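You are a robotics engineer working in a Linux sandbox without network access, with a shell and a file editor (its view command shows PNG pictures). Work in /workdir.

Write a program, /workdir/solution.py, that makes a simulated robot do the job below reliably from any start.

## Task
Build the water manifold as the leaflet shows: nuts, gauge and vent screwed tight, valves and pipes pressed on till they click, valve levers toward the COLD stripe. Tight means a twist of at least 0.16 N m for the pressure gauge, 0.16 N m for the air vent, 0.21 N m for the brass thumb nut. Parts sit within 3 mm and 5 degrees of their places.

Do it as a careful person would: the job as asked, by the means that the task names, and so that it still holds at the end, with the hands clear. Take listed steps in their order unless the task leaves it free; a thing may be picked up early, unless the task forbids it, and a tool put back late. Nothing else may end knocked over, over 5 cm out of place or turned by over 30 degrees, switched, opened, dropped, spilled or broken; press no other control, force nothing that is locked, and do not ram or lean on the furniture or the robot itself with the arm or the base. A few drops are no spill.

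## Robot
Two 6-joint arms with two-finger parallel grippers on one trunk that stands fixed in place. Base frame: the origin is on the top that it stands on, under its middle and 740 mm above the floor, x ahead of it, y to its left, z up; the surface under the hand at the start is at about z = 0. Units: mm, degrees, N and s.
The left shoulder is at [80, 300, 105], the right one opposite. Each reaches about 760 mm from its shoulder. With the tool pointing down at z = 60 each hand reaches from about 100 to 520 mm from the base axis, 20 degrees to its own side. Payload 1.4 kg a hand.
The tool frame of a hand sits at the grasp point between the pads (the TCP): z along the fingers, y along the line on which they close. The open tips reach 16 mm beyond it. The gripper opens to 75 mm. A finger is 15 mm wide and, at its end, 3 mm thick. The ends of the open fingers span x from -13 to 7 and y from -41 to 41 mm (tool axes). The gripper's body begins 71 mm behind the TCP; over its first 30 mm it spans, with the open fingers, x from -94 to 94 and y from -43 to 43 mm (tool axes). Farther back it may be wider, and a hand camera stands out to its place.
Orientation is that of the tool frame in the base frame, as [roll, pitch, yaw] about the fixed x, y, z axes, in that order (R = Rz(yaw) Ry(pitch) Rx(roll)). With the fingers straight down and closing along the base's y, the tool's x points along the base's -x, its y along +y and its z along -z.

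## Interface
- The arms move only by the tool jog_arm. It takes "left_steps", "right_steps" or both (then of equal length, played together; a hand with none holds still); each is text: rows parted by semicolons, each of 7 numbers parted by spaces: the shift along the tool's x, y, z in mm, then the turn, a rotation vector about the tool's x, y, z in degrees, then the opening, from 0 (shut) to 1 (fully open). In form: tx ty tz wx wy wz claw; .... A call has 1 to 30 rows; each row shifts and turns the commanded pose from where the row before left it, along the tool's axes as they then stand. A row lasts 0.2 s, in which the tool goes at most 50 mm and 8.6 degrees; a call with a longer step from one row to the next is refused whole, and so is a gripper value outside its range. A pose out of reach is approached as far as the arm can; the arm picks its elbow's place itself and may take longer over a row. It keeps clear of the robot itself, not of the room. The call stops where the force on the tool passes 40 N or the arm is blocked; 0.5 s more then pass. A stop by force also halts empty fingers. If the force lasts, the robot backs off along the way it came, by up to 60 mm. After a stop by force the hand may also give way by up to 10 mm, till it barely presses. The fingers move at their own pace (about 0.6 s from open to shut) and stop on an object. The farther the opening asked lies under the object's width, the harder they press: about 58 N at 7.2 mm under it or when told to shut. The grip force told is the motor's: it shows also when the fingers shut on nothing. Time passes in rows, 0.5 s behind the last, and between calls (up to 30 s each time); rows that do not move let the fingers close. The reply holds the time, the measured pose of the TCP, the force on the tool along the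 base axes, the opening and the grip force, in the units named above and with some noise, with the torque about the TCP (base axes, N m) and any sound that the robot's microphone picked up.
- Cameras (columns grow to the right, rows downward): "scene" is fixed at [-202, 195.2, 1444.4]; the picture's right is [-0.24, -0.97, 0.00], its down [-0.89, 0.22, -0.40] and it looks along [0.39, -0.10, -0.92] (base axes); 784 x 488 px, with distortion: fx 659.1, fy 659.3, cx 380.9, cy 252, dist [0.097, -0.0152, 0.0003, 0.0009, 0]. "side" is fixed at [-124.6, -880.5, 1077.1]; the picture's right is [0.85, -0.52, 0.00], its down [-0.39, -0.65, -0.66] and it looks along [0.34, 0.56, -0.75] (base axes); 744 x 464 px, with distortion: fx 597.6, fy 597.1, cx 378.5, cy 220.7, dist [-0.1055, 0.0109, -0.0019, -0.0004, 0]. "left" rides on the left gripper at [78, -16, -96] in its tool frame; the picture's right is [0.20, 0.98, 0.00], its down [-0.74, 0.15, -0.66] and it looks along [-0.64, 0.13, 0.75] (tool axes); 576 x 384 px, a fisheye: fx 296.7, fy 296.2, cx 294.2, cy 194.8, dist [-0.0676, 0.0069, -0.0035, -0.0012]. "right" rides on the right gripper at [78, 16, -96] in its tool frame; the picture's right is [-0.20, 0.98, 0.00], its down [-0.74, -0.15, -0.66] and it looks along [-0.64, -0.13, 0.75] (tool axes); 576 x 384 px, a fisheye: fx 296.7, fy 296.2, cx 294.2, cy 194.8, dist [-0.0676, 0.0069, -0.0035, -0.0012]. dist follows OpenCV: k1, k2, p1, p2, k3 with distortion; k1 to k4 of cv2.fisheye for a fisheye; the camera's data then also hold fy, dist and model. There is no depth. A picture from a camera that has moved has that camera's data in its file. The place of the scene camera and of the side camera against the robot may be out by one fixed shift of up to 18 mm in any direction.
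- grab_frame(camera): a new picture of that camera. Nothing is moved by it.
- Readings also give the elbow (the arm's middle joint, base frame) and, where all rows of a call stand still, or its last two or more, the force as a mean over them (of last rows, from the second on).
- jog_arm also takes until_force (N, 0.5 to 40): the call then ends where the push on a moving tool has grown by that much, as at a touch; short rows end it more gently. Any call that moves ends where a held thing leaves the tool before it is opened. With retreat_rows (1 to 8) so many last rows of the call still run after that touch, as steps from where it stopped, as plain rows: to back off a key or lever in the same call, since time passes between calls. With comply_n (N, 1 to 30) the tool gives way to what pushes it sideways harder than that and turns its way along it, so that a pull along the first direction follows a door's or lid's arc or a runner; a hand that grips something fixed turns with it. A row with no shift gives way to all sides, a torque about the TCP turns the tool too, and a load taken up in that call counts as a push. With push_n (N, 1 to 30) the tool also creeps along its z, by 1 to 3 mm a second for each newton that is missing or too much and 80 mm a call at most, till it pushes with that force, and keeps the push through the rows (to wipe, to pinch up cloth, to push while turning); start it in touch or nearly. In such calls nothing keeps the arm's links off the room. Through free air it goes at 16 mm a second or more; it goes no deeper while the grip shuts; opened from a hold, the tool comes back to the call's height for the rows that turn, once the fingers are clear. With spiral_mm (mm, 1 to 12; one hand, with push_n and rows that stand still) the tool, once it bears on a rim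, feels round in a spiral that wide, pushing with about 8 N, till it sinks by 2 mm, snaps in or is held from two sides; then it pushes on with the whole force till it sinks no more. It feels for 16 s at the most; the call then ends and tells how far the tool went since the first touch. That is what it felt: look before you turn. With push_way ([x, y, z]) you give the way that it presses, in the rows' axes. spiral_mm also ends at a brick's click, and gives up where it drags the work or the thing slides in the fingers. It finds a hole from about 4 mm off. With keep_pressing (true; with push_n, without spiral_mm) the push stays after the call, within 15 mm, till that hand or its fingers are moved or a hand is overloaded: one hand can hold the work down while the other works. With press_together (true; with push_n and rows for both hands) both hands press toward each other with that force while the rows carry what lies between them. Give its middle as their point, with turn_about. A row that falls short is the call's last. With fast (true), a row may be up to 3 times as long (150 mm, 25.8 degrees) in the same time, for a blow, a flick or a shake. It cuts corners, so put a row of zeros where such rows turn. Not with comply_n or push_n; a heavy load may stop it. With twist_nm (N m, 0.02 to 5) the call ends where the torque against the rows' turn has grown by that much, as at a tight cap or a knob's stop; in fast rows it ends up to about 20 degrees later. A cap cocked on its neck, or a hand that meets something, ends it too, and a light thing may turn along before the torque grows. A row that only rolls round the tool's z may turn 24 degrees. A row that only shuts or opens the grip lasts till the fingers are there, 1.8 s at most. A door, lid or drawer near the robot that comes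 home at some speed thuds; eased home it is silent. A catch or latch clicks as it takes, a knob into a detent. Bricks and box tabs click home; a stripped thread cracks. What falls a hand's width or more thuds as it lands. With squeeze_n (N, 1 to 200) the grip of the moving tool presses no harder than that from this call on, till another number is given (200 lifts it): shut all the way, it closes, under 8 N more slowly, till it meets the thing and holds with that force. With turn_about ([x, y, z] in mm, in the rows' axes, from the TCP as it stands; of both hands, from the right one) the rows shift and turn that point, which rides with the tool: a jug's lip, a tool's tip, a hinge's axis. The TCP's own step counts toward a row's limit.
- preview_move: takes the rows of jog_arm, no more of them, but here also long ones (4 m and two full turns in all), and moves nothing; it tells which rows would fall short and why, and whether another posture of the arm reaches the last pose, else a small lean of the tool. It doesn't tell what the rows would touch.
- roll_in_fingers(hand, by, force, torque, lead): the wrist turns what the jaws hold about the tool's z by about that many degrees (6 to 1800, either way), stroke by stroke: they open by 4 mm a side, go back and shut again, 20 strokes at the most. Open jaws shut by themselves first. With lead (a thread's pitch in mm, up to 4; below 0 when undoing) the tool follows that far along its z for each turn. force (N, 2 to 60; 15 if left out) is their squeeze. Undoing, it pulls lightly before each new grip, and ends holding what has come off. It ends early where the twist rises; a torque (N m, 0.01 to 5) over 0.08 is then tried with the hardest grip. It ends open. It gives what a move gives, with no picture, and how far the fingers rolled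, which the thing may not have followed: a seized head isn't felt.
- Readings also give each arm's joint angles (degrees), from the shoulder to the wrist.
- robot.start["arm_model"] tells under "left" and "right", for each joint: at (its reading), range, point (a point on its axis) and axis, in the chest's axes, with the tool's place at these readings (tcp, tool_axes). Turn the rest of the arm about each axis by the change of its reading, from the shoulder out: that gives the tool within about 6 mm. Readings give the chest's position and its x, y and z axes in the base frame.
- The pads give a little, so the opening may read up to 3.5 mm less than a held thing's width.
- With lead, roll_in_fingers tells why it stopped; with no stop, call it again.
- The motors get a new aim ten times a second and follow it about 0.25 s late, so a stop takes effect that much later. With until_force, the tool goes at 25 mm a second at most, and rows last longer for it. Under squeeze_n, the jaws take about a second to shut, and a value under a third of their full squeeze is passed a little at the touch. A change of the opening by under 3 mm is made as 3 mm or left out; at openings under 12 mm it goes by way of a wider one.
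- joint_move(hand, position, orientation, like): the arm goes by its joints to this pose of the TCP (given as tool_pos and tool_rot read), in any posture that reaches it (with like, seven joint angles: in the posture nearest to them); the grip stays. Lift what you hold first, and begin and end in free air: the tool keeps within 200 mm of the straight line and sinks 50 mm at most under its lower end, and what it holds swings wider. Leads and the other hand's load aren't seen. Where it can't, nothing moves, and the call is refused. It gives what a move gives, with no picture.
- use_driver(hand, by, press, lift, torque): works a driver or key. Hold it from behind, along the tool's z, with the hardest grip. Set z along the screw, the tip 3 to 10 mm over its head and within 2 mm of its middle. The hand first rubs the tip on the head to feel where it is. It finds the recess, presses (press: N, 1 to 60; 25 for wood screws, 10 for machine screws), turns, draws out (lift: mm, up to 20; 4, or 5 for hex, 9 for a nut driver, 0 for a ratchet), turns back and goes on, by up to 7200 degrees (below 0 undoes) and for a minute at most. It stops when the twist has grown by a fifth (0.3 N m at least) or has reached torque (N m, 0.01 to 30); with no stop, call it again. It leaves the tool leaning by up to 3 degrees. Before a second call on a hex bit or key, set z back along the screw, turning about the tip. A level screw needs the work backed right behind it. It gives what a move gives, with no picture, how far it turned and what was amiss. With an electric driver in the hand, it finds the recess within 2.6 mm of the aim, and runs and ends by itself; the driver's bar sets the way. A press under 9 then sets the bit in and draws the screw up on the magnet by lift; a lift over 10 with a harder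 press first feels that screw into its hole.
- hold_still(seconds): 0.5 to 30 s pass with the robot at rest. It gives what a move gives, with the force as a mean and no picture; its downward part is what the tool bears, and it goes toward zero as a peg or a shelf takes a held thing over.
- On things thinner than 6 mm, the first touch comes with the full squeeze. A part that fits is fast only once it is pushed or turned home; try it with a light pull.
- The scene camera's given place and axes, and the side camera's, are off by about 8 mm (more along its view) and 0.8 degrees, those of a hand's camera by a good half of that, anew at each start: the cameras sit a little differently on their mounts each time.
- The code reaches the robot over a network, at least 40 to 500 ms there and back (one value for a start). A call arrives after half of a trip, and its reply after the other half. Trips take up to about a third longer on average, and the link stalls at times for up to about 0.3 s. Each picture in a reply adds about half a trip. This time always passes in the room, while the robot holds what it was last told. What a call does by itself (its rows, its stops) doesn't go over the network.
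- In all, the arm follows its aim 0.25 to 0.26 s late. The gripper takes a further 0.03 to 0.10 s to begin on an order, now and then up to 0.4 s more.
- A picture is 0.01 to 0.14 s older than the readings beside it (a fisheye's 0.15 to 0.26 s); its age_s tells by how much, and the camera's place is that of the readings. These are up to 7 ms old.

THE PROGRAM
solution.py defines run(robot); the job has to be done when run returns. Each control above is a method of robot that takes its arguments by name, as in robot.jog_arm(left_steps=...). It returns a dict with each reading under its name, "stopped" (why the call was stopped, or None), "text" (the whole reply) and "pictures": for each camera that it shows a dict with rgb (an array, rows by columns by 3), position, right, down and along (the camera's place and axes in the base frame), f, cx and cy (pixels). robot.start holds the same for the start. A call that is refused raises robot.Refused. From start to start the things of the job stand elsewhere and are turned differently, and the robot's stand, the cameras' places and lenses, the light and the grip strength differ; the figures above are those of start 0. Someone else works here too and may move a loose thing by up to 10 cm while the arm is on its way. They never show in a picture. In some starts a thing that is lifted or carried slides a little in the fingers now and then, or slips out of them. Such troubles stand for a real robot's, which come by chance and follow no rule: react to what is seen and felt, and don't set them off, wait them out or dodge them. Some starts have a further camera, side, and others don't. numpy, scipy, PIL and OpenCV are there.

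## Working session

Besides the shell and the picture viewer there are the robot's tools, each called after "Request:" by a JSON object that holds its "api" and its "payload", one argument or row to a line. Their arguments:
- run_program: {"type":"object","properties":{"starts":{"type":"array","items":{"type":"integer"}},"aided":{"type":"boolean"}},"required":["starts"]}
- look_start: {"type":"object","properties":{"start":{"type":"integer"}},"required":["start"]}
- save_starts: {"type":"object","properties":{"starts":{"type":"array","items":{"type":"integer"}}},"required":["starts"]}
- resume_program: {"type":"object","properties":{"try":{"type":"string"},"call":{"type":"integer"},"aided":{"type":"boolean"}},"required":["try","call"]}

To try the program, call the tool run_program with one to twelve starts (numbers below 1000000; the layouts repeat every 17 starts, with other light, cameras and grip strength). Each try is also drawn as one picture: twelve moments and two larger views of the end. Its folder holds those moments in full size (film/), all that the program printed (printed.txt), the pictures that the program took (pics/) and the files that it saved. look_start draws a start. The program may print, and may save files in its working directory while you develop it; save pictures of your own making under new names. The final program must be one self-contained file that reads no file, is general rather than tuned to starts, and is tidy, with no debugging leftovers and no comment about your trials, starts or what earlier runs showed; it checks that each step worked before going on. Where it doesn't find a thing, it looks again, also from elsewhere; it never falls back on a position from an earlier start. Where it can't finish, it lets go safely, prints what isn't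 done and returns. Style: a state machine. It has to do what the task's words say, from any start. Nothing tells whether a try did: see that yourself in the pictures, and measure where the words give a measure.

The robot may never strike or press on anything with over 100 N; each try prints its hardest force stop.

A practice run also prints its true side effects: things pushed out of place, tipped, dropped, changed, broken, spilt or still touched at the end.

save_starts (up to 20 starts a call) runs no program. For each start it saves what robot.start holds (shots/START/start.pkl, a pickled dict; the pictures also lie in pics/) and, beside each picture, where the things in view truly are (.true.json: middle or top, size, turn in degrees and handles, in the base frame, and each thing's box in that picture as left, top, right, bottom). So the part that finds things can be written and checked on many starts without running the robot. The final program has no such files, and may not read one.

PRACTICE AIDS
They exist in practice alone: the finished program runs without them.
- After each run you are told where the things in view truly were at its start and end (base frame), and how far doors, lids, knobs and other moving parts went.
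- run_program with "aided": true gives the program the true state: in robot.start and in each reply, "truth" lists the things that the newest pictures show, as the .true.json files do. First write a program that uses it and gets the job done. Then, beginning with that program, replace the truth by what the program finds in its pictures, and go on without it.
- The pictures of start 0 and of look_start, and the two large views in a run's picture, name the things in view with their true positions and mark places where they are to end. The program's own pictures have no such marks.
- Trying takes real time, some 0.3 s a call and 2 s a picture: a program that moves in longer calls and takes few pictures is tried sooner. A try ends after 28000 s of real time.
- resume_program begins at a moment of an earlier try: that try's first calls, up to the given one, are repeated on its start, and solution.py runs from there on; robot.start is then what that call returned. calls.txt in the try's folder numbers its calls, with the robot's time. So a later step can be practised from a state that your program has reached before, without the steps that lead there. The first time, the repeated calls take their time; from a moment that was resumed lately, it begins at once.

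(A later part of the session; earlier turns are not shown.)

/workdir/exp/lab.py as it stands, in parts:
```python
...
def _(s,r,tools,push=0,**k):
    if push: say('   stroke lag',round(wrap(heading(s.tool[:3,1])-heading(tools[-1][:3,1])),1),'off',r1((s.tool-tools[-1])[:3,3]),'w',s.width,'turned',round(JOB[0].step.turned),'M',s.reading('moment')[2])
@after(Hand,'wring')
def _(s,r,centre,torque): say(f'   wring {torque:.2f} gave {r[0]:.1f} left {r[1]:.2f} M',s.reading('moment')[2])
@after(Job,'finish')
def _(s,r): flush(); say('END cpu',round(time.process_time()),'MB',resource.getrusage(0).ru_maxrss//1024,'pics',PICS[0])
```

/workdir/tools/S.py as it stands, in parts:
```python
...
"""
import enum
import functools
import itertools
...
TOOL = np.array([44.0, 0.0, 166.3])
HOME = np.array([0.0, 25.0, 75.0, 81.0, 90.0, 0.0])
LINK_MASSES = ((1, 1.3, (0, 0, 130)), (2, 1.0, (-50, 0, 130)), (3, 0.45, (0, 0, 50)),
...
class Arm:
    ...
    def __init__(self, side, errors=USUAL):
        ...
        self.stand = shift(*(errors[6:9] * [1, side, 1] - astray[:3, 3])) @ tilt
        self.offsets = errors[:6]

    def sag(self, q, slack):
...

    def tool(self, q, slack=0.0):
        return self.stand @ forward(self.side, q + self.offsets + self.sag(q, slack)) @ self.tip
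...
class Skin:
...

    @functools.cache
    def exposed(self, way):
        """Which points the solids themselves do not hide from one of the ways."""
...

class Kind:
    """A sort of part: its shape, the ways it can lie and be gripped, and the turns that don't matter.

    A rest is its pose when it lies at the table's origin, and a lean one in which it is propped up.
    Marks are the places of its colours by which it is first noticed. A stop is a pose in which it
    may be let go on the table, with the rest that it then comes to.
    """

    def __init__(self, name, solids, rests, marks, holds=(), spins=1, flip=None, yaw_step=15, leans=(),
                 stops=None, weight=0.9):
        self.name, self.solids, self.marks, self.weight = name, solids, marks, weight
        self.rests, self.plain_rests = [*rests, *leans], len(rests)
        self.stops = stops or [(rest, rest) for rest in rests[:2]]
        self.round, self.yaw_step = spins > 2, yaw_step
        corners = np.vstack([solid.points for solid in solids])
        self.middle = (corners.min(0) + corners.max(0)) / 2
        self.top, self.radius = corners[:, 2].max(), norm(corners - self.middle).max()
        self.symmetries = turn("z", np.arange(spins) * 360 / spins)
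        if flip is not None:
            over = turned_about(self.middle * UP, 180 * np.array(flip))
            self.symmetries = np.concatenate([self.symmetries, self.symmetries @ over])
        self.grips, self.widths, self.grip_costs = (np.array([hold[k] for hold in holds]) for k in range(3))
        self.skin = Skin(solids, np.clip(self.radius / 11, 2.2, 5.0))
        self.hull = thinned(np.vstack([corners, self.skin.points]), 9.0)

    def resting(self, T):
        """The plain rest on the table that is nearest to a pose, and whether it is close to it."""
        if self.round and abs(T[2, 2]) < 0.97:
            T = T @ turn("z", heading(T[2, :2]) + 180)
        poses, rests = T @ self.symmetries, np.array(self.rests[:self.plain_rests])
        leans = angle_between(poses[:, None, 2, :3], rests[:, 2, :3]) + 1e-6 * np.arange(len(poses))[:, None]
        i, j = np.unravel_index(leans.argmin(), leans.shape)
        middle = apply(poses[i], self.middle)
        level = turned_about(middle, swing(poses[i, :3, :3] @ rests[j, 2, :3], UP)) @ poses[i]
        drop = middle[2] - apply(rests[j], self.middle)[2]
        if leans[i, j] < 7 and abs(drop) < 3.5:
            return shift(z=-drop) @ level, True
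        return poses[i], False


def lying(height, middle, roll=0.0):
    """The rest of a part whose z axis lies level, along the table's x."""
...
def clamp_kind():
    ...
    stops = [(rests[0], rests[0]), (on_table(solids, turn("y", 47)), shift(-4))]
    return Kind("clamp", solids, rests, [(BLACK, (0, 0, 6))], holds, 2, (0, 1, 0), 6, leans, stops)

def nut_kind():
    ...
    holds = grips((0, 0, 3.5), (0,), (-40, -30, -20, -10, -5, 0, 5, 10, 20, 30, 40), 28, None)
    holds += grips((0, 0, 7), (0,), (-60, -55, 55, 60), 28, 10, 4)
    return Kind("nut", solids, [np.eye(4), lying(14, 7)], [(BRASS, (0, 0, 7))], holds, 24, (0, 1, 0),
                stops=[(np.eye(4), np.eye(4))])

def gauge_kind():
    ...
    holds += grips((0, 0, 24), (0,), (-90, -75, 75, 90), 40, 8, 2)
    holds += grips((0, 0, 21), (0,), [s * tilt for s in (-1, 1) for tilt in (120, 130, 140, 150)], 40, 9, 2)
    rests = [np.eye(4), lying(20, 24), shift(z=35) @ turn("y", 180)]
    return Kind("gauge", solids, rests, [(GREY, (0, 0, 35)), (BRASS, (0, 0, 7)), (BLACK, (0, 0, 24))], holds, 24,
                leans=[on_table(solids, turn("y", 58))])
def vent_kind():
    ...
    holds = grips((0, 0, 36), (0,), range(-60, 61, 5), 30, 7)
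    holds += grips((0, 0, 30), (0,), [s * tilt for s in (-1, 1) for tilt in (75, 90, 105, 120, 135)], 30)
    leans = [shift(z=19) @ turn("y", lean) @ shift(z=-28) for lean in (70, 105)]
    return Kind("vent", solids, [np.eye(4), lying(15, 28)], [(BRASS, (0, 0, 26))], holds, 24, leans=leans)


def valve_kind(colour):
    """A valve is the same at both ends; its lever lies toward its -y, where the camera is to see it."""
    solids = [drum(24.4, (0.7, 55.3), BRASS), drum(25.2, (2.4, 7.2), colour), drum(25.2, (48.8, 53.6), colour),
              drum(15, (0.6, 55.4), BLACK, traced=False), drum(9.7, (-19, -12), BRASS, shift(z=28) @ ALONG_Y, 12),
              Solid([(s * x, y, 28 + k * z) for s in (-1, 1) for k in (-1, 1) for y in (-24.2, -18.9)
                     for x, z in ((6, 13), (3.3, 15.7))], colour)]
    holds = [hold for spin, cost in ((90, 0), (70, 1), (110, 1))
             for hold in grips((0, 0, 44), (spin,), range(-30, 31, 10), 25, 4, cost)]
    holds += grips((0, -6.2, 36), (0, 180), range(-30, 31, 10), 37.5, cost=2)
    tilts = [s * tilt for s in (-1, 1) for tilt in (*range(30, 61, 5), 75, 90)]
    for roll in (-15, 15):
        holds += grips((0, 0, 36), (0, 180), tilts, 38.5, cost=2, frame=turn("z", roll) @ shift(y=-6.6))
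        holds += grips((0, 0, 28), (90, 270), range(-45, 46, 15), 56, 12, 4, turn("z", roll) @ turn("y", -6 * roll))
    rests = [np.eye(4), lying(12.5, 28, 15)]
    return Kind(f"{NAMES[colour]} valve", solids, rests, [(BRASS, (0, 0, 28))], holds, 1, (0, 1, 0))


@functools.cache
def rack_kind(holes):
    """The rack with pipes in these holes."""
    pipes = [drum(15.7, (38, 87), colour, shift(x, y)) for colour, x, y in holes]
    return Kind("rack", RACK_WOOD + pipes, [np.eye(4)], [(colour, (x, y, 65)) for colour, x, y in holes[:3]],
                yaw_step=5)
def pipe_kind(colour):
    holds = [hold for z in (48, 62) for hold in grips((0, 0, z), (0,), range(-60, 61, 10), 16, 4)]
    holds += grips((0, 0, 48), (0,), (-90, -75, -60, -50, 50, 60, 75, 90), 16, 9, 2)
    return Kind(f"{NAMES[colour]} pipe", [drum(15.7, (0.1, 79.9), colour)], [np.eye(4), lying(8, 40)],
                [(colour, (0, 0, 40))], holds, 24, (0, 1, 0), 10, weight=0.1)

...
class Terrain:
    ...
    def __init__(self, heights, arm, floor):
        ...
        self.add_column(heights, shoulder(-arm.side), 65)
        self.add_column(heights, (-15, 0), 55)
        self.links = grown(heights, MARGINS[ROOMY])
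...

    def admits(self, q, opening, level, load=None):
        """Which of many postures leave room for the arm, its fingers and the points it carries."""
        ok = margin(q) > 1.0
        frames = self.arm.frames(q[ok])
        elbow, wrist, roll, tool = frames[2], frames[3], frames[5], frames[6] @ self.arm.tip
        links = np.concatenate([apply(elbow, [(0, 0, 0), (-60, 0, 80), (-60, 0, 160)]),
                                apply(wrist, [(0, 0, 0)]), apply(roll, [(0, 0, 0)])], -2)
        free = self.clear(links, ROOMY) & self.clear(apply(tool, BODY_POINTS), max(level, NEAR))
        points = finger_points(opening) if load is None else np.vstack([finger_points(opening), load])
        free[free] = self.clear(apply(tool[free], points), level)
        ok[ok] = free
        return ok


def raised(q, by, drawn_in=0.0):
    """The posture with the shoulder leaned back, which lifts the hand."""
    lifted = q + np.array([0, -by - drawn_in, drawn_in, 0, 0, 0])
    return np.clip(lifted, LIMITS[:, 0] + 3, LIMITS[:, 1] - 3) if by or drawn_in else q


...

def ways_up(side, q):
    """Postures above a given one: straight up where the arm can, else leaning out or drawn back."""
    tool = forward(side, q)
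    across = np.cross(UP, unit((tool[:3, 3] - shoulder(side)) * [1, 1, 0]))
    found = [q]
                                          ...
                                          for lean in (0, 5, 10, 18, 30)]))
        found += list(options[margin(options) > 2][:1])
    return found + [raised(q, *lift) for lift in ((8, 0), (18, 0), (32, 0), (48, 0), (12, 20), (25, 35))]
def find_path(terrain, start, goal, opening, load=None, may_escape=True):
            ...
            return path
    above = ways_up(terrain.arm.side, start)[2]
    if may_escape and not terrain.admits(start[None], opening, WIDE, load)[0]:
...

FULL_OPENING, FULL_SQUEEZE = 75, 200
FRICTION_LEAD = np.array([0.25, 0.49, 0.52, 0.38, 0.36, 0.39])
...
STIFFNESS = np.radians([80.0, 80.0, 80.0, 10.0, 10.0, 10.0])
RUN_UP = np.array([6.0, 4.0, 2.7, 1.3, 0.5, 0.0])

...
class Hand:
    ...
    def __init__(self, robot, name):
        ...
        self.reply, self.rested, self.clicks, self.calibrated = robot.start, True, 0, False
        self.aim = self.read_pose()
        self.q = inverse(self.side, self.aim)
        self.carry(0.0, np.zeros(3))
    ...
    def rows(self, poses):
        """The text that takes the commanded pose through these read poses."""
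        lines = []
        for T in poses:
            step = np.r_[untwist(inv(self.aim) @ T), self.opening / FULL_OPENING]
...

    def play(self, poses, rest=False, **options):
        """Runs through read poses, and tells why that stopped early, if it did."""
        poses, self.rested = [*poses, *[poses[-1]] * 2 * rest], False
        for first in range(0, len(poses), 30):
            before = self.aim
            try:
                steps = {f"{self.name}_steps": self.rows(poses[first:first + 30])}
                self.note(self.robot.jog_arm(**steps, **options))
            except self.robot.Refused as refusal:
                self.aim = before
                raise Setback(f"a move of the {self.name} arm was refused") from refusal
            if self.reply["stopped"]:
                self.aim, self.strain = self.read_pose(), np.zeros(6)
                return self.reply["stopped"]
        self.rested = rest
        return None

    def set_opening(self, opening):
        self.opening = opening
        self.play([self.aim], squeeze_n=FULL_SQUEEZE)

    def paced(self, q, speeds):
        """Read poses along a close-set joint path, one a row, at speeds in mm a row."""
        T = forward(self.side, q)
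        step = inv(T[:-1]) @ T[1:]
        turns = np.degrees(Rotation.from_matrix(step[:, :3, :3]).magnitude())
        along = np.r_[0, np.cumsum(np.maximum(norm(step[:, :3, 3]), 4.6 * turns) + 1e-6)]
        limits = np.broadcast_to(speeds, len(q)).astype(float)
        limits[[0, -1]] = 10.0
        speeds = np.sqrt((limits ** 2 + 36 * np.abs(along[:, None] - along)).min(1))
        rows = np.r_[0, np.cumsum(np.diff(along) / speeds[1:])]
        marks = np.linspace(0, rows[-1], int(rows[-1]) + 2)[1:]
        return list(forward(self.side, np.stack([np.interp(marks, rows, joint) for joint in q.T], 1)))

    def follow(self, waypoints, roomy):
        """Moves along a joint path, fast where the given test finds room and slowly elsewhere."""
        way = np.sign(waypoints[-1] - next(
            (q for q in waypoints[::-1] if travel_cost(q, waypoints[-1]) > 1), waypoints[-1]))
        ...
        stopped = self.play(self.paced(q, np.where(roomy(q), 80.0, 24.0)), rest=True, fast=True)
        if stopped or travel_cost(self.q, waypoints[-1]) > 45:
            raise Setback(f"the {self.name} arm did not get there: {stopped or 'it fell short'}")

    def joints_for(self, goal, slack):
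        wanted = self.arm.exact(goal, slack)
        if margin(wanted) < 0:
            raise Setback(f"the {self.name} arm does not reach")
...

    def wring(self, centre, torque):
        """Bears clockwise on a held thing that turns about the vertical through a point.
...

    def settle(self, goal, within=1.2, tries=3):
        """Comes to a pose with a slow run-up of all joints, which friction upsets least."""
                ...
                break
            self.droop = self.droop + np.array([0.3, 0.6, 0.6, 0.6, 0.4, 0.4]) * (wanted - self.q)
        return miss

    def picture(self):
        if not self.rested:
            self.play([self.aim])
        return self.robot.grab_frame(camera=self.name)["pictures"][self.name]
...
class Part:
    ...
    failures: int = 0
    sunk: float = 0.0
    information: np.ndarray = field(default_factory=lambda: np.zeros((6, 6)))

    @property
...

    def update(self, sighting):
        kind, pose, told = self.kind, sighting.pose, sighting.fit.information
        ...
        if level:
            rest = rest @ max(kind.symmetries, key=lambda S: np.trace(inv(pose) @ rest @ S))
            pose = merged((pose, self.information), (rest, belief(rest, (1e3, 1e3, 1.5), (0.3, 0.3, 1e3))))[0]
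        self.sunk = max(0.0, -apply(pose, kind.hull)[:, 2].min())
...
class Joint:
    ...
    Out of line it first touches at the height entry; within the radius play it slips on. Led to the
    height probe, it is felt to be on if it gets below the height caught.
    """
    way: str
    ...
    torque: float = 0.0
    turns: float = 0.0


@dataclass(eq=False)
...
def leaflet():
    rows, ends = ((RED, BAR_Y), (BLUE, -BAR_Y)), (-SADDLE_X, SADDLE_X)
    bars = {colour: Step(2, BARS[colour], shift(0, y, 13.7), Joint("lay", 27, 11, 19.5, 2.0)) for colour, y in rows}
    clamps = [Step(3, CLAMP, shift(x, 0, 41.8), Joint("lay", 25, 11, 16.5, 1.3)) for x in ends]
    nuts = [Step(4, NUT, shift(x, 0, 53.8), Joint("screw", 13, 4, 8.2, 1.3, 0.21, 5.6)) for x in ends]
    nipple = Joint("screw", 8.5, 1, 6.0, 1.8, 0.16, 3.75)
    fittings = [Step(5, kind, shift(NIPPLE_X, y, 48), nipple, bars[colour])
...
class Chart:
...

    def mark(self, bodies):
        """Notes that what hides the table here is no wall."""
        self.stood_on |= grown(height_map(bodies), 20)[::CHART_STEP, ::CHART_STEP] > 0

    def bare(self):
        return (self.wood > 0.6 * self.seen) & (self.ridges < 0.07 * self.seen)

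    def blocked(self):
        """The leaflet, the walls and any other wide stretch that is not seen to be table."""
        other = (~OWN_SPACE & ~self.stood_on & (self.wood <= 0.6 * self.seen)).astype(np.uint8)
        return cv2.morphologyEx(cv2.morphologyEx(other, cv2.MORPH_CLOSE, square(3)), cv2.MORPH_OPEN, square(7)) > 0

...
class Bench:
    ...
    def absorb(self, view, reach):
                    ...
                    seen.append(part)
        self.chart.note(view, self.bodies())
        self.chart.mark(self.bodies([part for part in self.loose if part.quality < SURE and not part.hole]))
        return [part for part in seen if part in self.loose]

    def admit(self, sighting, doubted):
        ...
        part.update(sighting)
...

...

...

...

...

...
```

```bash
cd /workdir && cp -r src old/src_013 && cat > /tmp/e1.py <<'E'
import sys; sys.path.insert(0,'/workdir/tools')
from ed import *
sub('01','import enum\n','import contextlib\nimport enum\n')
# ---- arm
sub('02','HOME = np.array(','MAST, BERTH = np.array([-15.0, 0.0]), 65.0\nHOME = np.array(')
sub('02','''        self.offsets = errors[:6]
''','''        self.offsets, self.berth = errors[:6], BERTH
''')
sub('02','''    def tool(self, q, slack=0.0):''','''    def room(self, q):
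        """How far the joints are from their nearest limit, or the wrist from meeting the forearm."""
        return np.fmin(margin(q), 92.5 - self.offsets[3] - 0.1 * q[..., 1] - q[..., 3])

    def reach(self, T):
        return self.room(self.solve(T))

    def tool(self, q, slack=0.0):''')
# ---- parts
cut('04','class Kind:','def lying(','''class Kind:
    """A sort of part: its shape, the ways it can lie and be gripped, and the turns that don't matter.

    A rest is its pose when it lies at the table's origin, and a lean one in which it is propped up.
    Marks are the places of its colours by which it is first noticed. A stop is a pose in which it
    may be let go on the table, with the rest that it then comes to. A two-faced part looks the same
    when it is turned over, but need not fit that way, so it is kept the way up in which it came.
    """

    def __init__(self, name, solids, rests, marks, holds=(), spins=1, two_faced=False, yaw_step=15, leans=(),
                 stops=None, weight=0.9):
        self.name, self.solids, self.marks, self.weight = name, solids, marks, weight
        self.rests, self.plain_rests = [*rests, *leans], len(rests)
        self.stops = stops or [(rest, rest) for rest in rests[:2]]
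        self.round, self.yaw_step = spins > 2, yaw_step
        corners = np.vstack([solid.points for solid in solids])
        self.middle = (corners.min(0) + corners.max(0)) / 2
        self.top, self.radius = corners[:, 2].max(), norm(corners - self.middle).max()
        self.symmetries = turn("z", np.arange(spins) * 360 / spins)
        self.over = turned_about(self.middle * UP, (0, 180, 0))
        self.likenesses = np.concatenate([self.symmetries] + [self.symmetries @ self.over] * two_faced)
        self.grips, self.widths, self.grip_costs = (np.array([hold[k] for hold in holds]) for k in range(3))
        self.skin = Skin(solids, np.clip(self.radius / 11, 2.2, 5.0))
        self.hull = thinned(np.vstack([corners, self.skin.points]), 9.0)

    def resting(self, T):
        """The plain rest on the table that is nearest to a pose, and whether it is close to it."""
        spun = T @ turn("z", heading(T[2, :2]) + 180) if self.round and abs(T[2, 2]) < 0.97 else T
        poses, rests = spun @ self.likenesses, np.array(self.rests[:self.plain_rests])
        leans = angle_between(poses[:, None, 2, :3], rests[:, 2, :3])
        i, j = np.unravel_index(leans.argmin(), leans.shape)
        middle = apply(T, self.middle)
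        level = turned_about(middle, swing(poses[i, :3, :3] @ rests[j, 2, :3], UP)) @ T
        drop = middle[2] - apply(rests[j], self.middle)[2]
        return shift(z=-drop) @ level, leans[i, j] < 7 and abs(drop) < 3.5


def end_to_end(length, cost):
    """Grips on both ends of a round part that lies on its side."""
    return grips((0, 0, length / 2), (90, 270), (0,), length, 10, cost, turn("y", -90))


''')
sub('04','holds, 2, (0, 1, 0), 6, leans, stops)','holds, 2, True, 6, leans, stops)')
sub('04','''(-60, -55, 55, 60), 28, 10, 4)
''','''(-60, -55, 55, 60), 28, 10, 4) + end_to_end(14, 6)
''')
sub('04','holds, 24, (0, 1, 0),\n','holds, 24, True,\n')
sub('04','''150)], 40, 9, 2)
''','''150)], 40, 9, 2)
    holds += end_to_end(35, 6)
''')
sub('04','''120, 135)], 30)
''','''120, 135)], 30)
    holds += end_to_end(54, 6)
''')
cut('04','def valve_kind','@functools.cache\ndef rack_kind','''def valve_kind(colour):
    """A valve's lever lies toward its -y, where the camera is to see it. It comes lying with its x up."""
    solids = [drum(24.4, (0.7, 55.3), BRASS), drum(25.2, (2.4, 7.2), colour), drum(25.2, (48.8, 53.6), colour),
              drum(15, (0.6, 55.4), BLACK, traced=False), drum(9.7, (-19, -12), BRASS, shift(z=28) @ ALONG_Y, 12),
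              Solid([(s * x, y, 28 + k * z) for s in (-1, 1) for k in (-1, 1) for y in (-24.2, -18.9)
                     for x, z in ((6, 13), (3.3, 15.7))], colour)]
    holds = [hold for spin, cost in ((90, 0), (70, 1), (110, 1))
             for hold in grips((0, 0, 44), (spin,), range(-30, 31, 10), 25, 4, cost)]
    holds += grips((0, -6.2, 36), (0, 180), range(-30, 31, 10), 37.5, cost=2)
    for roll in (-15, 15):
        for z, tilts in ((36, (*range(30, 61, 5), 75, 90)), (20, (105, 120, 135, 150))):
            holds += grips((0, 0, z), (0, 180), [s * tilt for s in (-1, 1) for tilt in tilts], 38.5, cost=2,
                           frame=turn("z", roll) @ shift(y=-6.6))
        holds += grips((0, 0, 28), (90, 270), (0, *(s * tilt for s in (-1, 1) for tilt in (15, 30, 42, 52, 60))),
                       56, 12, 4, turn("z", roll) @ turn("y", -6 * roll))
    over = turned_about((0, 0, 28), (0, 180, 0))
    rests = [np.eye(4), lying(12.5, 28, 15) @ over]
    return Kind(f"{NAMES[colour]} valve", solids, rests, [(BRASS, (0, 0, 28))], holds, 1, True,
                stops=[(rest, rest) for rest in (*rests, over)])


''')
sub('04','holds, 24, (0, 1, 0), 10, weight=0.1)','holds, 24, True, 10, weight=0.1)')
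sub('04','''50, 60, 75, 90), 16, 9, 2)
''','''50, 60, 75, 90), 16, 9, 2)
''')
# ---- terrain
sub('05','self.add_column(heights, (-15, 0), 55)','self.add_column(heights, MAST, 58)')
cut('05','    def admits(','def raised','''    def admits(self, q, opening, level, load=None):
        """Which of many postures leave room for the arm, its fingers and the points it carries."""
        ok = self.arm.room(q) > 1.0
        frames = self.arm.frames(q[ok])
        elbow, wrist, roll, tool = frames[2], frames[3], frames[5], frames[6] @ self.arm.tip
        links = np.concatenate([apply(elbow, [(0, 0, 0), (-60, 0, 80), (-60, 0, 160)]),
                                apply(wrist, [(0, 0, 0)]), apply(roll, [(0, 0, 0)])], -2)
        free = self.clear(links, ROOMY) & self.clear(apply(tool, BODY_POINTS), max(level, NEAR))
        points = finger_points(opening) if load is None else np.vstack([finger_points(opening), load])
        free[free] = self.clear(apply(tool[free], points), level)
        folded = free & (norm(tool[:, :3, 3] - shoulder(self.arm.side)) < 420)
        near = apply(inv(frames[1][folded]) @ tool[folded], np.vstack([BODY_POINTS, points]))
        near[..., 2] -= near[..., 2].clip(0, UPPER_ARM)
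        free[folded] = (norm(near) > self.arm.berth).all(-1)
        ok[ok] = free
        return ok


''')
sub('05','''def ways_up(side, q):''','''def ways_up(arm, q):''')
sub('05','''    tool = forward(side, q)
    across''','''    side, tool = arm.side, forward(arm.side, q)
    across''')
sub('05','options[margin(options) > 2][:1]','options[arm.room(options) > 2][:1]')
sub('05','ways_up(terrain.arm.side,','ways_up(terrain.arm,',0)
# ---- hand
sub('06','''RUN_UP =''','''MOST_DROOP = np.array([0.8, 0.8, 0.8, 1.5, 1.5, 1.5])
RUN_UP =''')
sub('06','''        self.aim = self.read_pose()
        self.q =''','''        self.aim, self.adrift = self.read_pose(), False
        self.q =''')
cut('06','    def play(','    def set_opening','''    def play(self, poses, rest=False, **options):
        """Runs through read poses, and tells why that stopped early, if it did."""
        poses, self.rested = np.array([*poses, *[poses[-1]] * 2 * rest]), False
        for some in (poses[first:first + 30] for first in range(0, len(poses), 30)):
            steps = {f"{self.name}_steps": self.rows(some)}
            try:
                if self.huddled(some) and "fall short" in self.robot.preview_move(**steps)["text"]:
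                    self.arm.berth += 6
                    raise Setback(f"the {self.name} arm would meet the robot")
                self.note(self.robot.jog_arm(**steps, **options))
            except self.robot.Refused as refusal:
                raise Setback(f"a move of the {self.name} arm was refused") from refusal
            if self.reply["stopped"]:
                self.aim, self.strain, self.adrift = self.read_pose(), np.zeros(6), False
                return self.reply["stopped"]
            if "out of reach" in self.reply["text"]:
                self.anchor()
                return "it is out of reach"
            self.aim = some[-1]
        self.rested = rest
        return None

    def huddled(self, poses):
        """Whether the tool moves close to the robot's own body."""
        places = poses[:, :3, 3]
        near = min(norm(places - shoulder(self.side)).min(), norm(places[:, :2] - MAST).min() + 50) < 230
        return near and max(gap(self.aim, poses[-1])) > 3

    def anchor(self):
        """Makes sure of the commanded pose again, which the robot has changed on its own."""
        self.aim, self.strain, self.adrift = self.read_pose(), np.zeros(6), True
        with contextlib.suppress(self.robot.Refused):
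            self.note(self.robot.joint_move(hand=self.name, position=self.reading("tool_pos"),
                                            orientation=self.reading("tool_rot"), like=self.reading("joint angles")))
            self.adrift = False

''')
cut('06','        lines = []\n','    def play(','''        steps = [np.r_[untwist(inv(A) @ B), self.opening / FULL_OPENING]
                 for A, B in itertools.pairwise([self.aim, *poses])]
        return "; ".join(" ".join(f"{value:.4f}" for value in step) for step in steps)

''')
sub('06','''self.play([self.aim], squeeze_n=FULL_SQUEEZE)''','self.play([self.aim])')
sub('06','FULL_OPENING, FULL_SQUEEZE = 75, 200','FULL_OPENING = 75')
sub('06','''        if stopped or travel_cost(self.q, waypoints[-1]) > 45:
            raise''','''        short = travel_cost(self.q, waypoints[-1]) > 45
        if not stopped and (short or self.adrift):
            self.anchor()
        if stopped or short:
            raise''')
sub('06','if margin(wanted) < 0:','if self.arm.room(wanted) < 0:')
cut('06','    def wring(','    def settle(','')
sub('06','''            self.droop = self.droop + np.array([0.3, 0.6, 0.6, 0.6, 0.4, 0.4]) * (wanted - self.q)
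''','''            learnt = np.array([0.3, 0.6, 0.6, 0.6, 0.4, 0.4]) * (wanted - self.q)
            self.droop = np.clip(self.droop + learnt, -MOST_DROOP, MOST_DROOP)
''')
E
python /tmp/e1.py && python - <<'E'
import pickle,glob,numpy as np,sys
sys.path.insert(0,'/workdir/tools')
from S import *
np.set_printoptions(precision=2,suppress=True)
# typical aim-q at the end of settles without contact (= droop + lead + load)
D=[]
for f in glob.glob('/workdir/runs/013_start*/trace.pkl'):
    if '54' in f or '56' in f: continue
    with open(f,'rb') as h:
        try:
            while True:
                e=pickle.load(h)
                if e['by'][-1]=='settle' and e['by'][-2]=='take': D.append(inverse(SIDE[e['hand']],e['aim'])-e['q']-DOWNWARD*FRICTION_LEAD)
        except EOFError: pass
D=np.array(D); print(len(D)); print(np.percentile(D,[0,2,16,50,84,98,100],axis=0))
E
```

```text
112
[[ -0.96  -1.66  -3.89 -11.61  -0.4   -1.44]
 [ -0.93  -0.78  -3.16  -0.84  -0.18  -0.64]
 [ -0.21  -0.23  -0.8   -0.22  -0.01  -0.22]
 [ -0.01   0.1   -0.28   0.16   0.16   0.04]
 [  0.23   0.45   0.28   0.77   0.36   0.27]
 [  0.5    1.35   1.81   1.59   0.82   0.57]
 [  0.66   1.96   2.62   2.13   3.15   0.78]]
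```

```bash
cd /workdir && cat > /tmp/e2.py <<'E'
import sys; sys.path.insert(0,'/workdir/tools')
from ed import *
sub('06','MOST_DROOP = np.array([0.8, 0.8, 0.8, 1.5, 1.5, 1.5])','MOST_DROOP = np.array([0.8, 1.4, 1.8, 1.8, 1.2, 1.0])')
sub('06','''                self.note(self.robot.jog_arm(**steps, **options))
''','''                reply = self.robot.jog_arm(**steps, **options)
''')
sub('06','''            if self.reply["stopped"]:
                self.aim, self.strain, self.adrift = self.read_pose(), np.zeros(6), False
                return self.reply["stopped"]
            if "out of reach" in self.reply["text"]:
                self.anchor()
                return "it is out of reach"
            self.aim = some[-1]
''','''            self.aim = some[-1]
            self.note(reply)
            if reply["stopped"]:
                self.aim, self.strain, self.adrift = self.read_pose(), np.zeros(6), False
                return reply["stopped"]
            if "out of reach" in reply["text"]:
                self.anchor()
                return "it is out of reach"
''')
# ---- bench
sub('08','''    sunk: float = 0.0
''','''    sunk: float = 0.0
    handled: bool = False
''')
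sub('08','''    def update(self, sighting):''','''    def turn_toward(self, pose, frames):
        self.turn_by(min(frames, key=lambda S: gap(self.pose @ S, pose)[1]))

    def update(self, sighting):''')
sub('08','''            rest = rest @ max(kind.symmetries, key=lambda S: np.trace(inv(pose) @ rest @ S))
''','')
sub('08','''    height probe, it is felt to be on if it gets below the height caught.
''','''    height probe, it is felt to be on if it gets below the height caught. A part that is laid is
    pushed by its bias along the plate's x, so that clamps stay off the coloured bands of the bars.
''')
sub('08','''    turns: float = 0.0
''','''    turns: float = 0.0
    bias: float = 0.0
''')
sub('08','''    bars = {colour: Step(2, BARS[colour], shift(0, y, 13.7), Joint("lay", 27, 11, 19.5, 2.0)) for colour, y in rows}
    clamps = [Step(3, CLAMP, shift(x, 0, 41.8), Joint("lay", 25, 11, 16.5, 1.3)) for x in ends]
''','''    bars = {colour: Step(2, BARS[colour], shift(0, y, 13.7), Joint("lay", 27, 11, 19.5, 2.0, bias=0.6))
            for colour, y in rows}
    clamps = [Step(3, CLAMP, shift(x, 0, 41.8), Joint("lay", 25, 11, 16.5, 1.3, bias=2.5 * np.sign(x))) for x in ends]
''')
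sub('08','Joint("screw", 8.5, 1, 6.0, 1.8, 0.16, 3.75)','Joint("screw", 11.5, 1, 8.6, 1.8, 0.16, 3.4)')
cut('08','    def mark(','    def blocked(','''    def mark(self, bodies):
        """Notes that what hides the table here is no wall, and forgets what has been taken for the table."""
        fresh = (grown(height_map(bodies), 20)[::CHART_STEP, ::CHART_STEP] > 0) & ~self.stood_on
        self.seen[fresh] = self.wood[fresh] = self.ridges[fresh] = 0
        self.stood_on |= fresh

    def bare(self):
        known = self.stood_on | (self.seen > 0)
        return known & (self.wood >= 0.6 * self.seen) & (self.ridges <= 0.07 * self.seen)

''')
sub('08','''        self.chart.note(view, self.bodies())
        self.chart.mark(self.bodies([part for part in self.loose if part.quality < SURE and not part.hole]))
''','''        self.chart.mark(self.bodies([part for part in self.loose if part.quality < SURE and not part.hole]))
        self.chart.note(view, self.bodies())
''')
sub('08','''        part.move(sighting.pose, 0.0)
        part.update(sighting)
        return [part]
''','''        before = part.pose
        part.move(sighting.pose, 0.0)
        part.update(sighting)
        if part.handled:
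            part.turn_toward(before, part.kind.likenesses)
        return [part]

    def find_top(self, part):
        """A clamp that is found on its edge has tipped off its nearest neighbour, with its top away from that."""
        ways = [other.centre - part.centre for other in self.loose if other is not part]
        if part.kind is CLAMP and not part.handled and abs(part.pose[2, 2]) < 0.5 and ways:
            if part.pose[:3, 2] @ min(ways, key=norm) > 0:
                part.turn_by(CLAMP.over)
''')
# ---- planning
sub('09','margin(arm.solve(poses[short])) < 3','arm.reach(poses[short]) < 3')
sub('09','index[margin(arm.solve(tools[index])) > 2.5]','index[arm.reach(tools[index]) > 2.5]')
sub('09','np.minimum(margin(q), margin(arm.solve(lifted(tools, straight))))','np.minimum(arm.room(q), arm.reach(lifted(tools, straight)))')
sub('09','(margin(arm.solve(hovering(arm, tools, tops))) > 2.5)','(arm.reach(hovering(arm, tools, tops)) > 2.5)')
sub('09','+ 0.6 * tilts','+ 0.9 * tilts')
cut('09','''        self.stops = np.zeros((0, 2, 4, 4))''','''        takes = {''','''        stops = [np.zeros((0, 2, 4, 4))]
        for stop in self.kind.stops:
            yaws = np.arange(0, 1 if self.kind.round and abs(stop[0][2, 2]) > 0.99 else 360, 30)
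            stops += [(shift(*place) @ turn("z", yaws))[:, None] @ np.array(stop) for place in places]
        rest, level = self.kind.resting(self.part.pose)
        if level:
            stops += [[[turned_about(self.part.centre, yaw * UP) @ rest] * 2 for yaw in range(0, 360, 30)]]
        stops = np.concatenate(stops)
        under = tuple(index // CHART_STEP for index in cells(apply(stops[:, 0], self.kind.hull)[..., :2]))
        room = room[under].min(1)
        self.stops, cramped = stops[room > 12], 14.0 * (room[room > 12] < 22)
        toppled = np.abs(self.stops[:, 0] - self.stops[:, 1]).max((1, 2)) > 0.01
        puts = {hand: self.grip_costs(hand, self.stops[:, 0]).min(1) for hand in self.hands}
''')
sub('09','''            self.stop_values = STOP_COST + np.min([(takes[hand] + self.onward[hand]).min(1) for hand in self.hands], 0)
''','''            self.stop_values = STOP_COST + cramped + np.min(
                [(takes[hand] + self.onward[hand]).min(1) for hand in self.hands], 0)
''')
# ---- skills
sub('10','& (margin(q) > 4) &','& (hand.arm.room(q) > 4) &')
sub('10','''            prior = lever.T @ belief(pose, (2.0, 0.6, 2.0), (1.5, 2.0, 1.5), tool) @ lever
''','''            prior = lever.T @ belief(pose, (2.0, 0.6, 2.0), (1.5, 2.0, 1.5 if kind.radius > 50 else 3.0), tool) @ lever
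''')
sub('10','''        part.hole = None
''','''        part.hole, part.handled = None, True
''')
sub('10','''            hand.glide(shift(z=-max(fall, 0)) @ hand.tool, 10)
            self.release()
''','''            with contextlib.suppress(Setback):
                hand.glide(shift(z=-max(fall, 0)) @ hand.tool, 10)
            self.release()
''')
# ---- joints
sub('11','LONGEST_STROKE, TIGHTENING = 205.0, 2.2','LONGEST_STROKE, TRIAL_STROKE, TIGHTENING = 205.0, 56.0, 1.4')
sub('11','''        hand.settle(shift(z=joint.entry + 3) @ tool, 1.2, 2)
''','''        if norm(hand.settle(shift(z=joint.entry + 3) @ tool, 1.2, 2)[:2]) > 5:
            raise Setback(f"the {hand.name} hand does not come to rest over the seat")
''')
sub('11','''self.hold.tool_for(seat), 5)
        step.fast = self.foot''','''self.hold.tool_for(seat @ shift(step.joint.bias)), 5)
        step.fast = self.foot''')
cut('11','    def press(','    def face_thread','''    def press(self, step, seat):
        """Presses the held part home. A valve that slides all the way and does not click is upside down."""
        hold, hand, clicks = self.hold, self.hold.hand, self.hold.hand.clicks
        hand.glide(shift(z=1) @ hold.tool_for(seat), 4)
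        slack = self.foot(seat)[2] < 3.5 and not step.kind.round
        point = apply(hold.grasp, step.kind.middle * UP)
        step.fast = hand.clicks > clicks or self.bear_down(hand, point, PRESSES, lambda: self.foot(seat)[2] < -11)
        if slack and not step.fast:
            self.back_off(step.joint, hold.tool_for(seat))
            hold.grasp = hold.grasp @ step.kind.over
            hold.part.turn_by(step.kind.over)
            raise Setback(f"the {step.kind.name} is upside down")
        return True

''')
cut('11','    def thumb(','    def best_strokes','''    def come_over(self, step, holds, width, height, opening=None, extra_costs=0.0):
        """Brings empty fingers to a height over the best of some holds on a placed part. Returns hand and pose."""
        tools = self.bench.plate @ step.seat @ holds
        terrains = [self.terrain(hand, [step]) for hand in self.hands]
        costs = np.array([pose_costs(terrain, lifted(tools, GRIP_SLACK), width, 0.0, height) + extra_costs
                          + 3 * (hand is not self.busy) for hand, terrain in zip(self.hands, terrains)])
        if costs.min() >= NEVER:
            raise Setback(f"no finger gets to the {step.kind.name}")
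        k, best = np.unravel_index(costs.argmin(), costs.shape)
        if opening is None:
            opening = widest_opening(terrains[k], tools[best], width)
        tool = self.face_step(self.hands[k], step, shift(z=height) @ tools[best], opening) @ holds[best]
        self.hands[k].settle(shift(z=height) @ tool, 1.5, 2)
        return self.hands[k], tool

    def thumb(self, step):
        """Presses a placed part home from above with the fingertips, which stay apart over a valve's bore."""
        yaw, tilt = grid(range(0, 360, 15), (0, 8, 16, 24, 32)).T
        holds = shift(z=step.kind.top) @ turn("z", yaw) @ turn("y", 180 - tilt) @ shift(*-FINGERTIP)
        height, opening = step.joint.entry + 4, 0 if step.kind.round else 14
        hand, tool = self.come_over(step, holds, opening, height, opening, tilt / 6)
        clicks = hand.clicks
        hand.glide(tool, 4)
        step.fast = hand.clicks > clicks or self.bear_down(hand, FINGERTIP, THUMB_PRESSES, lambda: False)
        hand.set_opening(0)
        hand.glide(shift(z=height) @ tool, 8, rest=True)
        hand.set_opening(opening_for(30, WIDE_GAP))

    def align(self, step, yaw):
        """Turns a valve on its stub until its lever points straight at the cold stripe."""
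        kind, height = step.kind, 34.0
        holds = kind.grips[(kind.widths == kind.widths[0]) & (tilt_of(kind.grips) < 21)]
        hand, tool = self.come_over(step, turn("z", yaw) @ holds, kind.widths[0], height)
        opening = hand.opening
        try:
            if not hand.glide(tool):
                hand.set_opening(0)
                start, centre = hand.tool, apply(hand.tool, (-1.0, 0.0, 4.0))
                hand.sweep(np.array([turned_about(centre, -angle * UP) @ start for angle in np.linspace(0, yaw, 6)]))
        finally:
            self.withdraw(hand, opening, shift(z=height) @ tool)

''')
cut('11','    def screw_down(',None,'''    def screw_down(self, step):
        """Runs a placed part down its thread, stroke by stroke, until it has withstood the twist thrice running."""
        hand, hold, width, span = self.best_strokes(step)
        terrain, joint = self.terrain(hand, [step]), step.joint
        running, trying = np.linspace(0, span, int(span / 8) + 2), np.linspace(0, min(span, TRIAL_STROKE), 28)

        def tools(seat, turns):
            return shift(z=step.rise) @ seat @ turn("z", -turns) @ hold

        def above(tool):
            return hovering(hand.arm, tool, top_of(step.kind, seat) + step.rise)

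        seat, firm = self.bench.plate @ step.seat, 0
        opening = min(widest_opening(terrain, lifted(tool, GRIP_SLACK), width) for tool in tools(seat, running))
        seat = seen = self.face_step(hand, step, above(tools(seat, 0.0)), opening)
        hand.settle(above(tools(seat, 0.0)), 1.8, 2)
        try:
            hand.glide(tools(seat, 0.0))
            for _ in range(int(360 * max(joint.turns + 1 - step.turned / 360, 0) / span) + 9):
                angles = trying if firm or step.turned > 360 * (joint.turns + 1) else running
                hand.opening = 0
                stopped = hand.sweep(tools(seat, angles), 2.0,
                                     twist_nm=joint.torque * (TIGHTENING if angles is trying else 1.0))
                if abs(hand.width - width) > 5:
                    raise Setback(f"the {step.kind.name} is not between the fingers")
                half = angles[-1] / 2
                reached = max(wrap(heading(tools(seat, half)[:3, 1]) - heading(hand.tool[:3, 1])) + half, 0)
                step.turned += reached
                drift = (hand.tool @ inv(hold) - seat)[:2, 3]
                firm = firm + 1 if "twist" in (stopped or "") else int(norm(drift) > 4)
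                step.fast = firm >= 3
                if step.fast:
                    break
                if not stopped and not firm:
                    seat = shift(*np.clip((seat - seen)[:2, 3] + 0.35 * drift, -4, 4)) @ seen
                hand.opening = opening
                hand.sweep(tools(seat, np.r_[np.linspace(max(reached, 8), 6, int(reached / 15) + 2), 2, 0]), fast=True)
        finally:
            self.withdraw(hand, opening, above(hand.tool))
''')
# ---- machine
sub('12','''    RISE = "take the hands up and chart the table with the fixed camera"
''','''    RISE = "take the hands up"
    CHART = "chart the table with the fixed camera"
''')
sub('12','''    RELOCATE =''','''    ALIGN = "turn a valve's lever to where it belongs"
    RELOCATE =''')
sub('12','''        self.shown_plate = None
''','''        self.shown_plate, self.charted, self.skew = None, False, 0.0
''')
sub('12','''lambda postures: True)
        self.overviews.append''','''lambda postures: True)
        return State.CHART

    def chart(self):
        crew, self.charted = self.crew, True
        self.overviews.append''')
sub('12','''        if bench.plate is None:
            return State.SURVEY
''','''        if not self.charted:
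            return State.CHART
        if bench.plate is None:
            return State.SURVEY
''')
sub('12','''        self.route = Route(bench, crew.hands, part, self.step, bold''','''        bench.find_top(part)
        self.route = Route(bench, crew.hands, part, self.step, bold''')
sub('12','''        part.turn_by(min(kind.symmetries, key=lambda S: gap(part.pose @ S @ kind.grips[grip], planned)[1]))
''','''        part.turn_toward(planned @ inv(kind.grips[grip]), kind.symmetries)
''')
sub('12','''        crew.go_above(hold.hand, leaned(hold.hand.arm, shift(z=joint.entry + 6) @ tool))
''','''        self.attempt = hold.hand, tool
        crew.go_above(hold.hand, leaned(hold.hand.arm, shift(z=joint.entry + 6) @ tool))
''')
sub('12','''            self.groping = None
            return State.CARRY
''','''            self.groping = self.attempt = None
            return State.CARRY
''')
sub('12','''                    step.placed = True
''','''                    step.placed, self.attempt = True, None
''')
sub('12','''        raise Setback(f"the {step.kind.name} does not go onto its seat")''','''        self.attempt = None
        raise Setback(f"the {step.kind.name} does not go onto its seat")''')
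sub('12','''        sighting, _ = self.crew.see_placed(step)
        if sighting.refuted:
''','''        sighting, off = self.crew.see_placed(step)
        if sighting.refuted and sighting.fit.score < 0.45:
''')
sub('12','''            return State.FASTEN
        return self.tick_off()
''','''            return State.FASTEN
        if step.kind in VALVES.values() and abs(off[5]) > MOST_SKEW and step.fastenings < 3:
            self.skew = off[5]
            return State.ALIGN
        return self.tick_off()
''')
sub('12','''    def tick_off(self):
''','''    def align(self):
        self.step.fastenings += 1
        self.crew.align(self.step, self.skew)
        return State.CHECK

    def tick_off(self):
''')
sub('12','KNOWN_FLOOR = 48.0','KNOWN_FLOOR, MOST_SKEW = 48.0, 2.4')
sub('12','''        self.setbacks = self.searches = self.picks = 0
        if all(''','''        self.setbacks = self.searches = self.picks = 0
        for hand in self.crew.hands:
            hand.arm.berth = BERTH
        if all(''')
# ---- lab / world
cut('/workdir/exp/lab.py',"@after(Hand,'wring')","@after(Job,'finish')","@after(Hand,'anchor')\ndef _(s,r): say('   anchor',s.adrift)\n")
sub('/workdir/exp/lab.py',"'M',s.reading('moment')[2])","'M',s.reading('moment')[2],k,(r or '')[:60])")
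E
python /tmp/e2.py && python build.py && sed -n '/^def belief/,/^def /p;/^def fit(/,/^def /p' src/03_vision.py
```

```text
def belief(T, place, angle, axes=np.eye(4)):
    """The information matrix of spreads that are given along the axes of another pose."""
    R = np.kron(np.eye(2), axes[:3, :3].T @ T[:3, :3])
    spreads = np.r_[np.broadcast_to(place, 3), np.broadcast_to(angle, 3)]
    return R.T @ np.diag(spreads ** -2.0) @ R


def fit(view, solids, T, prior, others=(), reaches=(8, 4, 2), anchor=None):
def fit(view, solids, T, prior, others=(), reaches=(8, 4, 2), anchor=None):
    """Moves a body from pose T until its outline lies on the picture's edges."""
    anchor = T if anchor is None else anchor
    for reach in reaches:
        outline = trace(view, solids, T, others, 4.5 if reach > 5 else 3.0)
        if len(outline.points) < 8:
            return Fit(T, np.zeros((6, 6)))
        for _ in range(2):
            uv, J = outline_slopes(view, T, outline)
            offset, clarity = view.edges(uv, outline, reach)
            clarity, x, away = clarity * (clarity > 0.15), np.zeros(6), untwist(inv(anchor) @ T)
            for scale in reach * np.array([0.6, 0.4, 0.25, 0.25]):
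                weight = clarity / ((1 + ((offset - J @ x) / scale) ** 2) * max(1.0, scale)) ** 2
                information = (J.T * weight) @ J
                x = np.linalg.solve(information + prior, J.T @ (weight * offset) - prior @ away)
            T = T @ twist(x)
    found = np.minimum(2 * clarity, 1) * np.exp(-0.5 * ((offset - J @ x) / 0.9) ** 2)
    return Fit(T, information, float(found.mean()), len(found))
```

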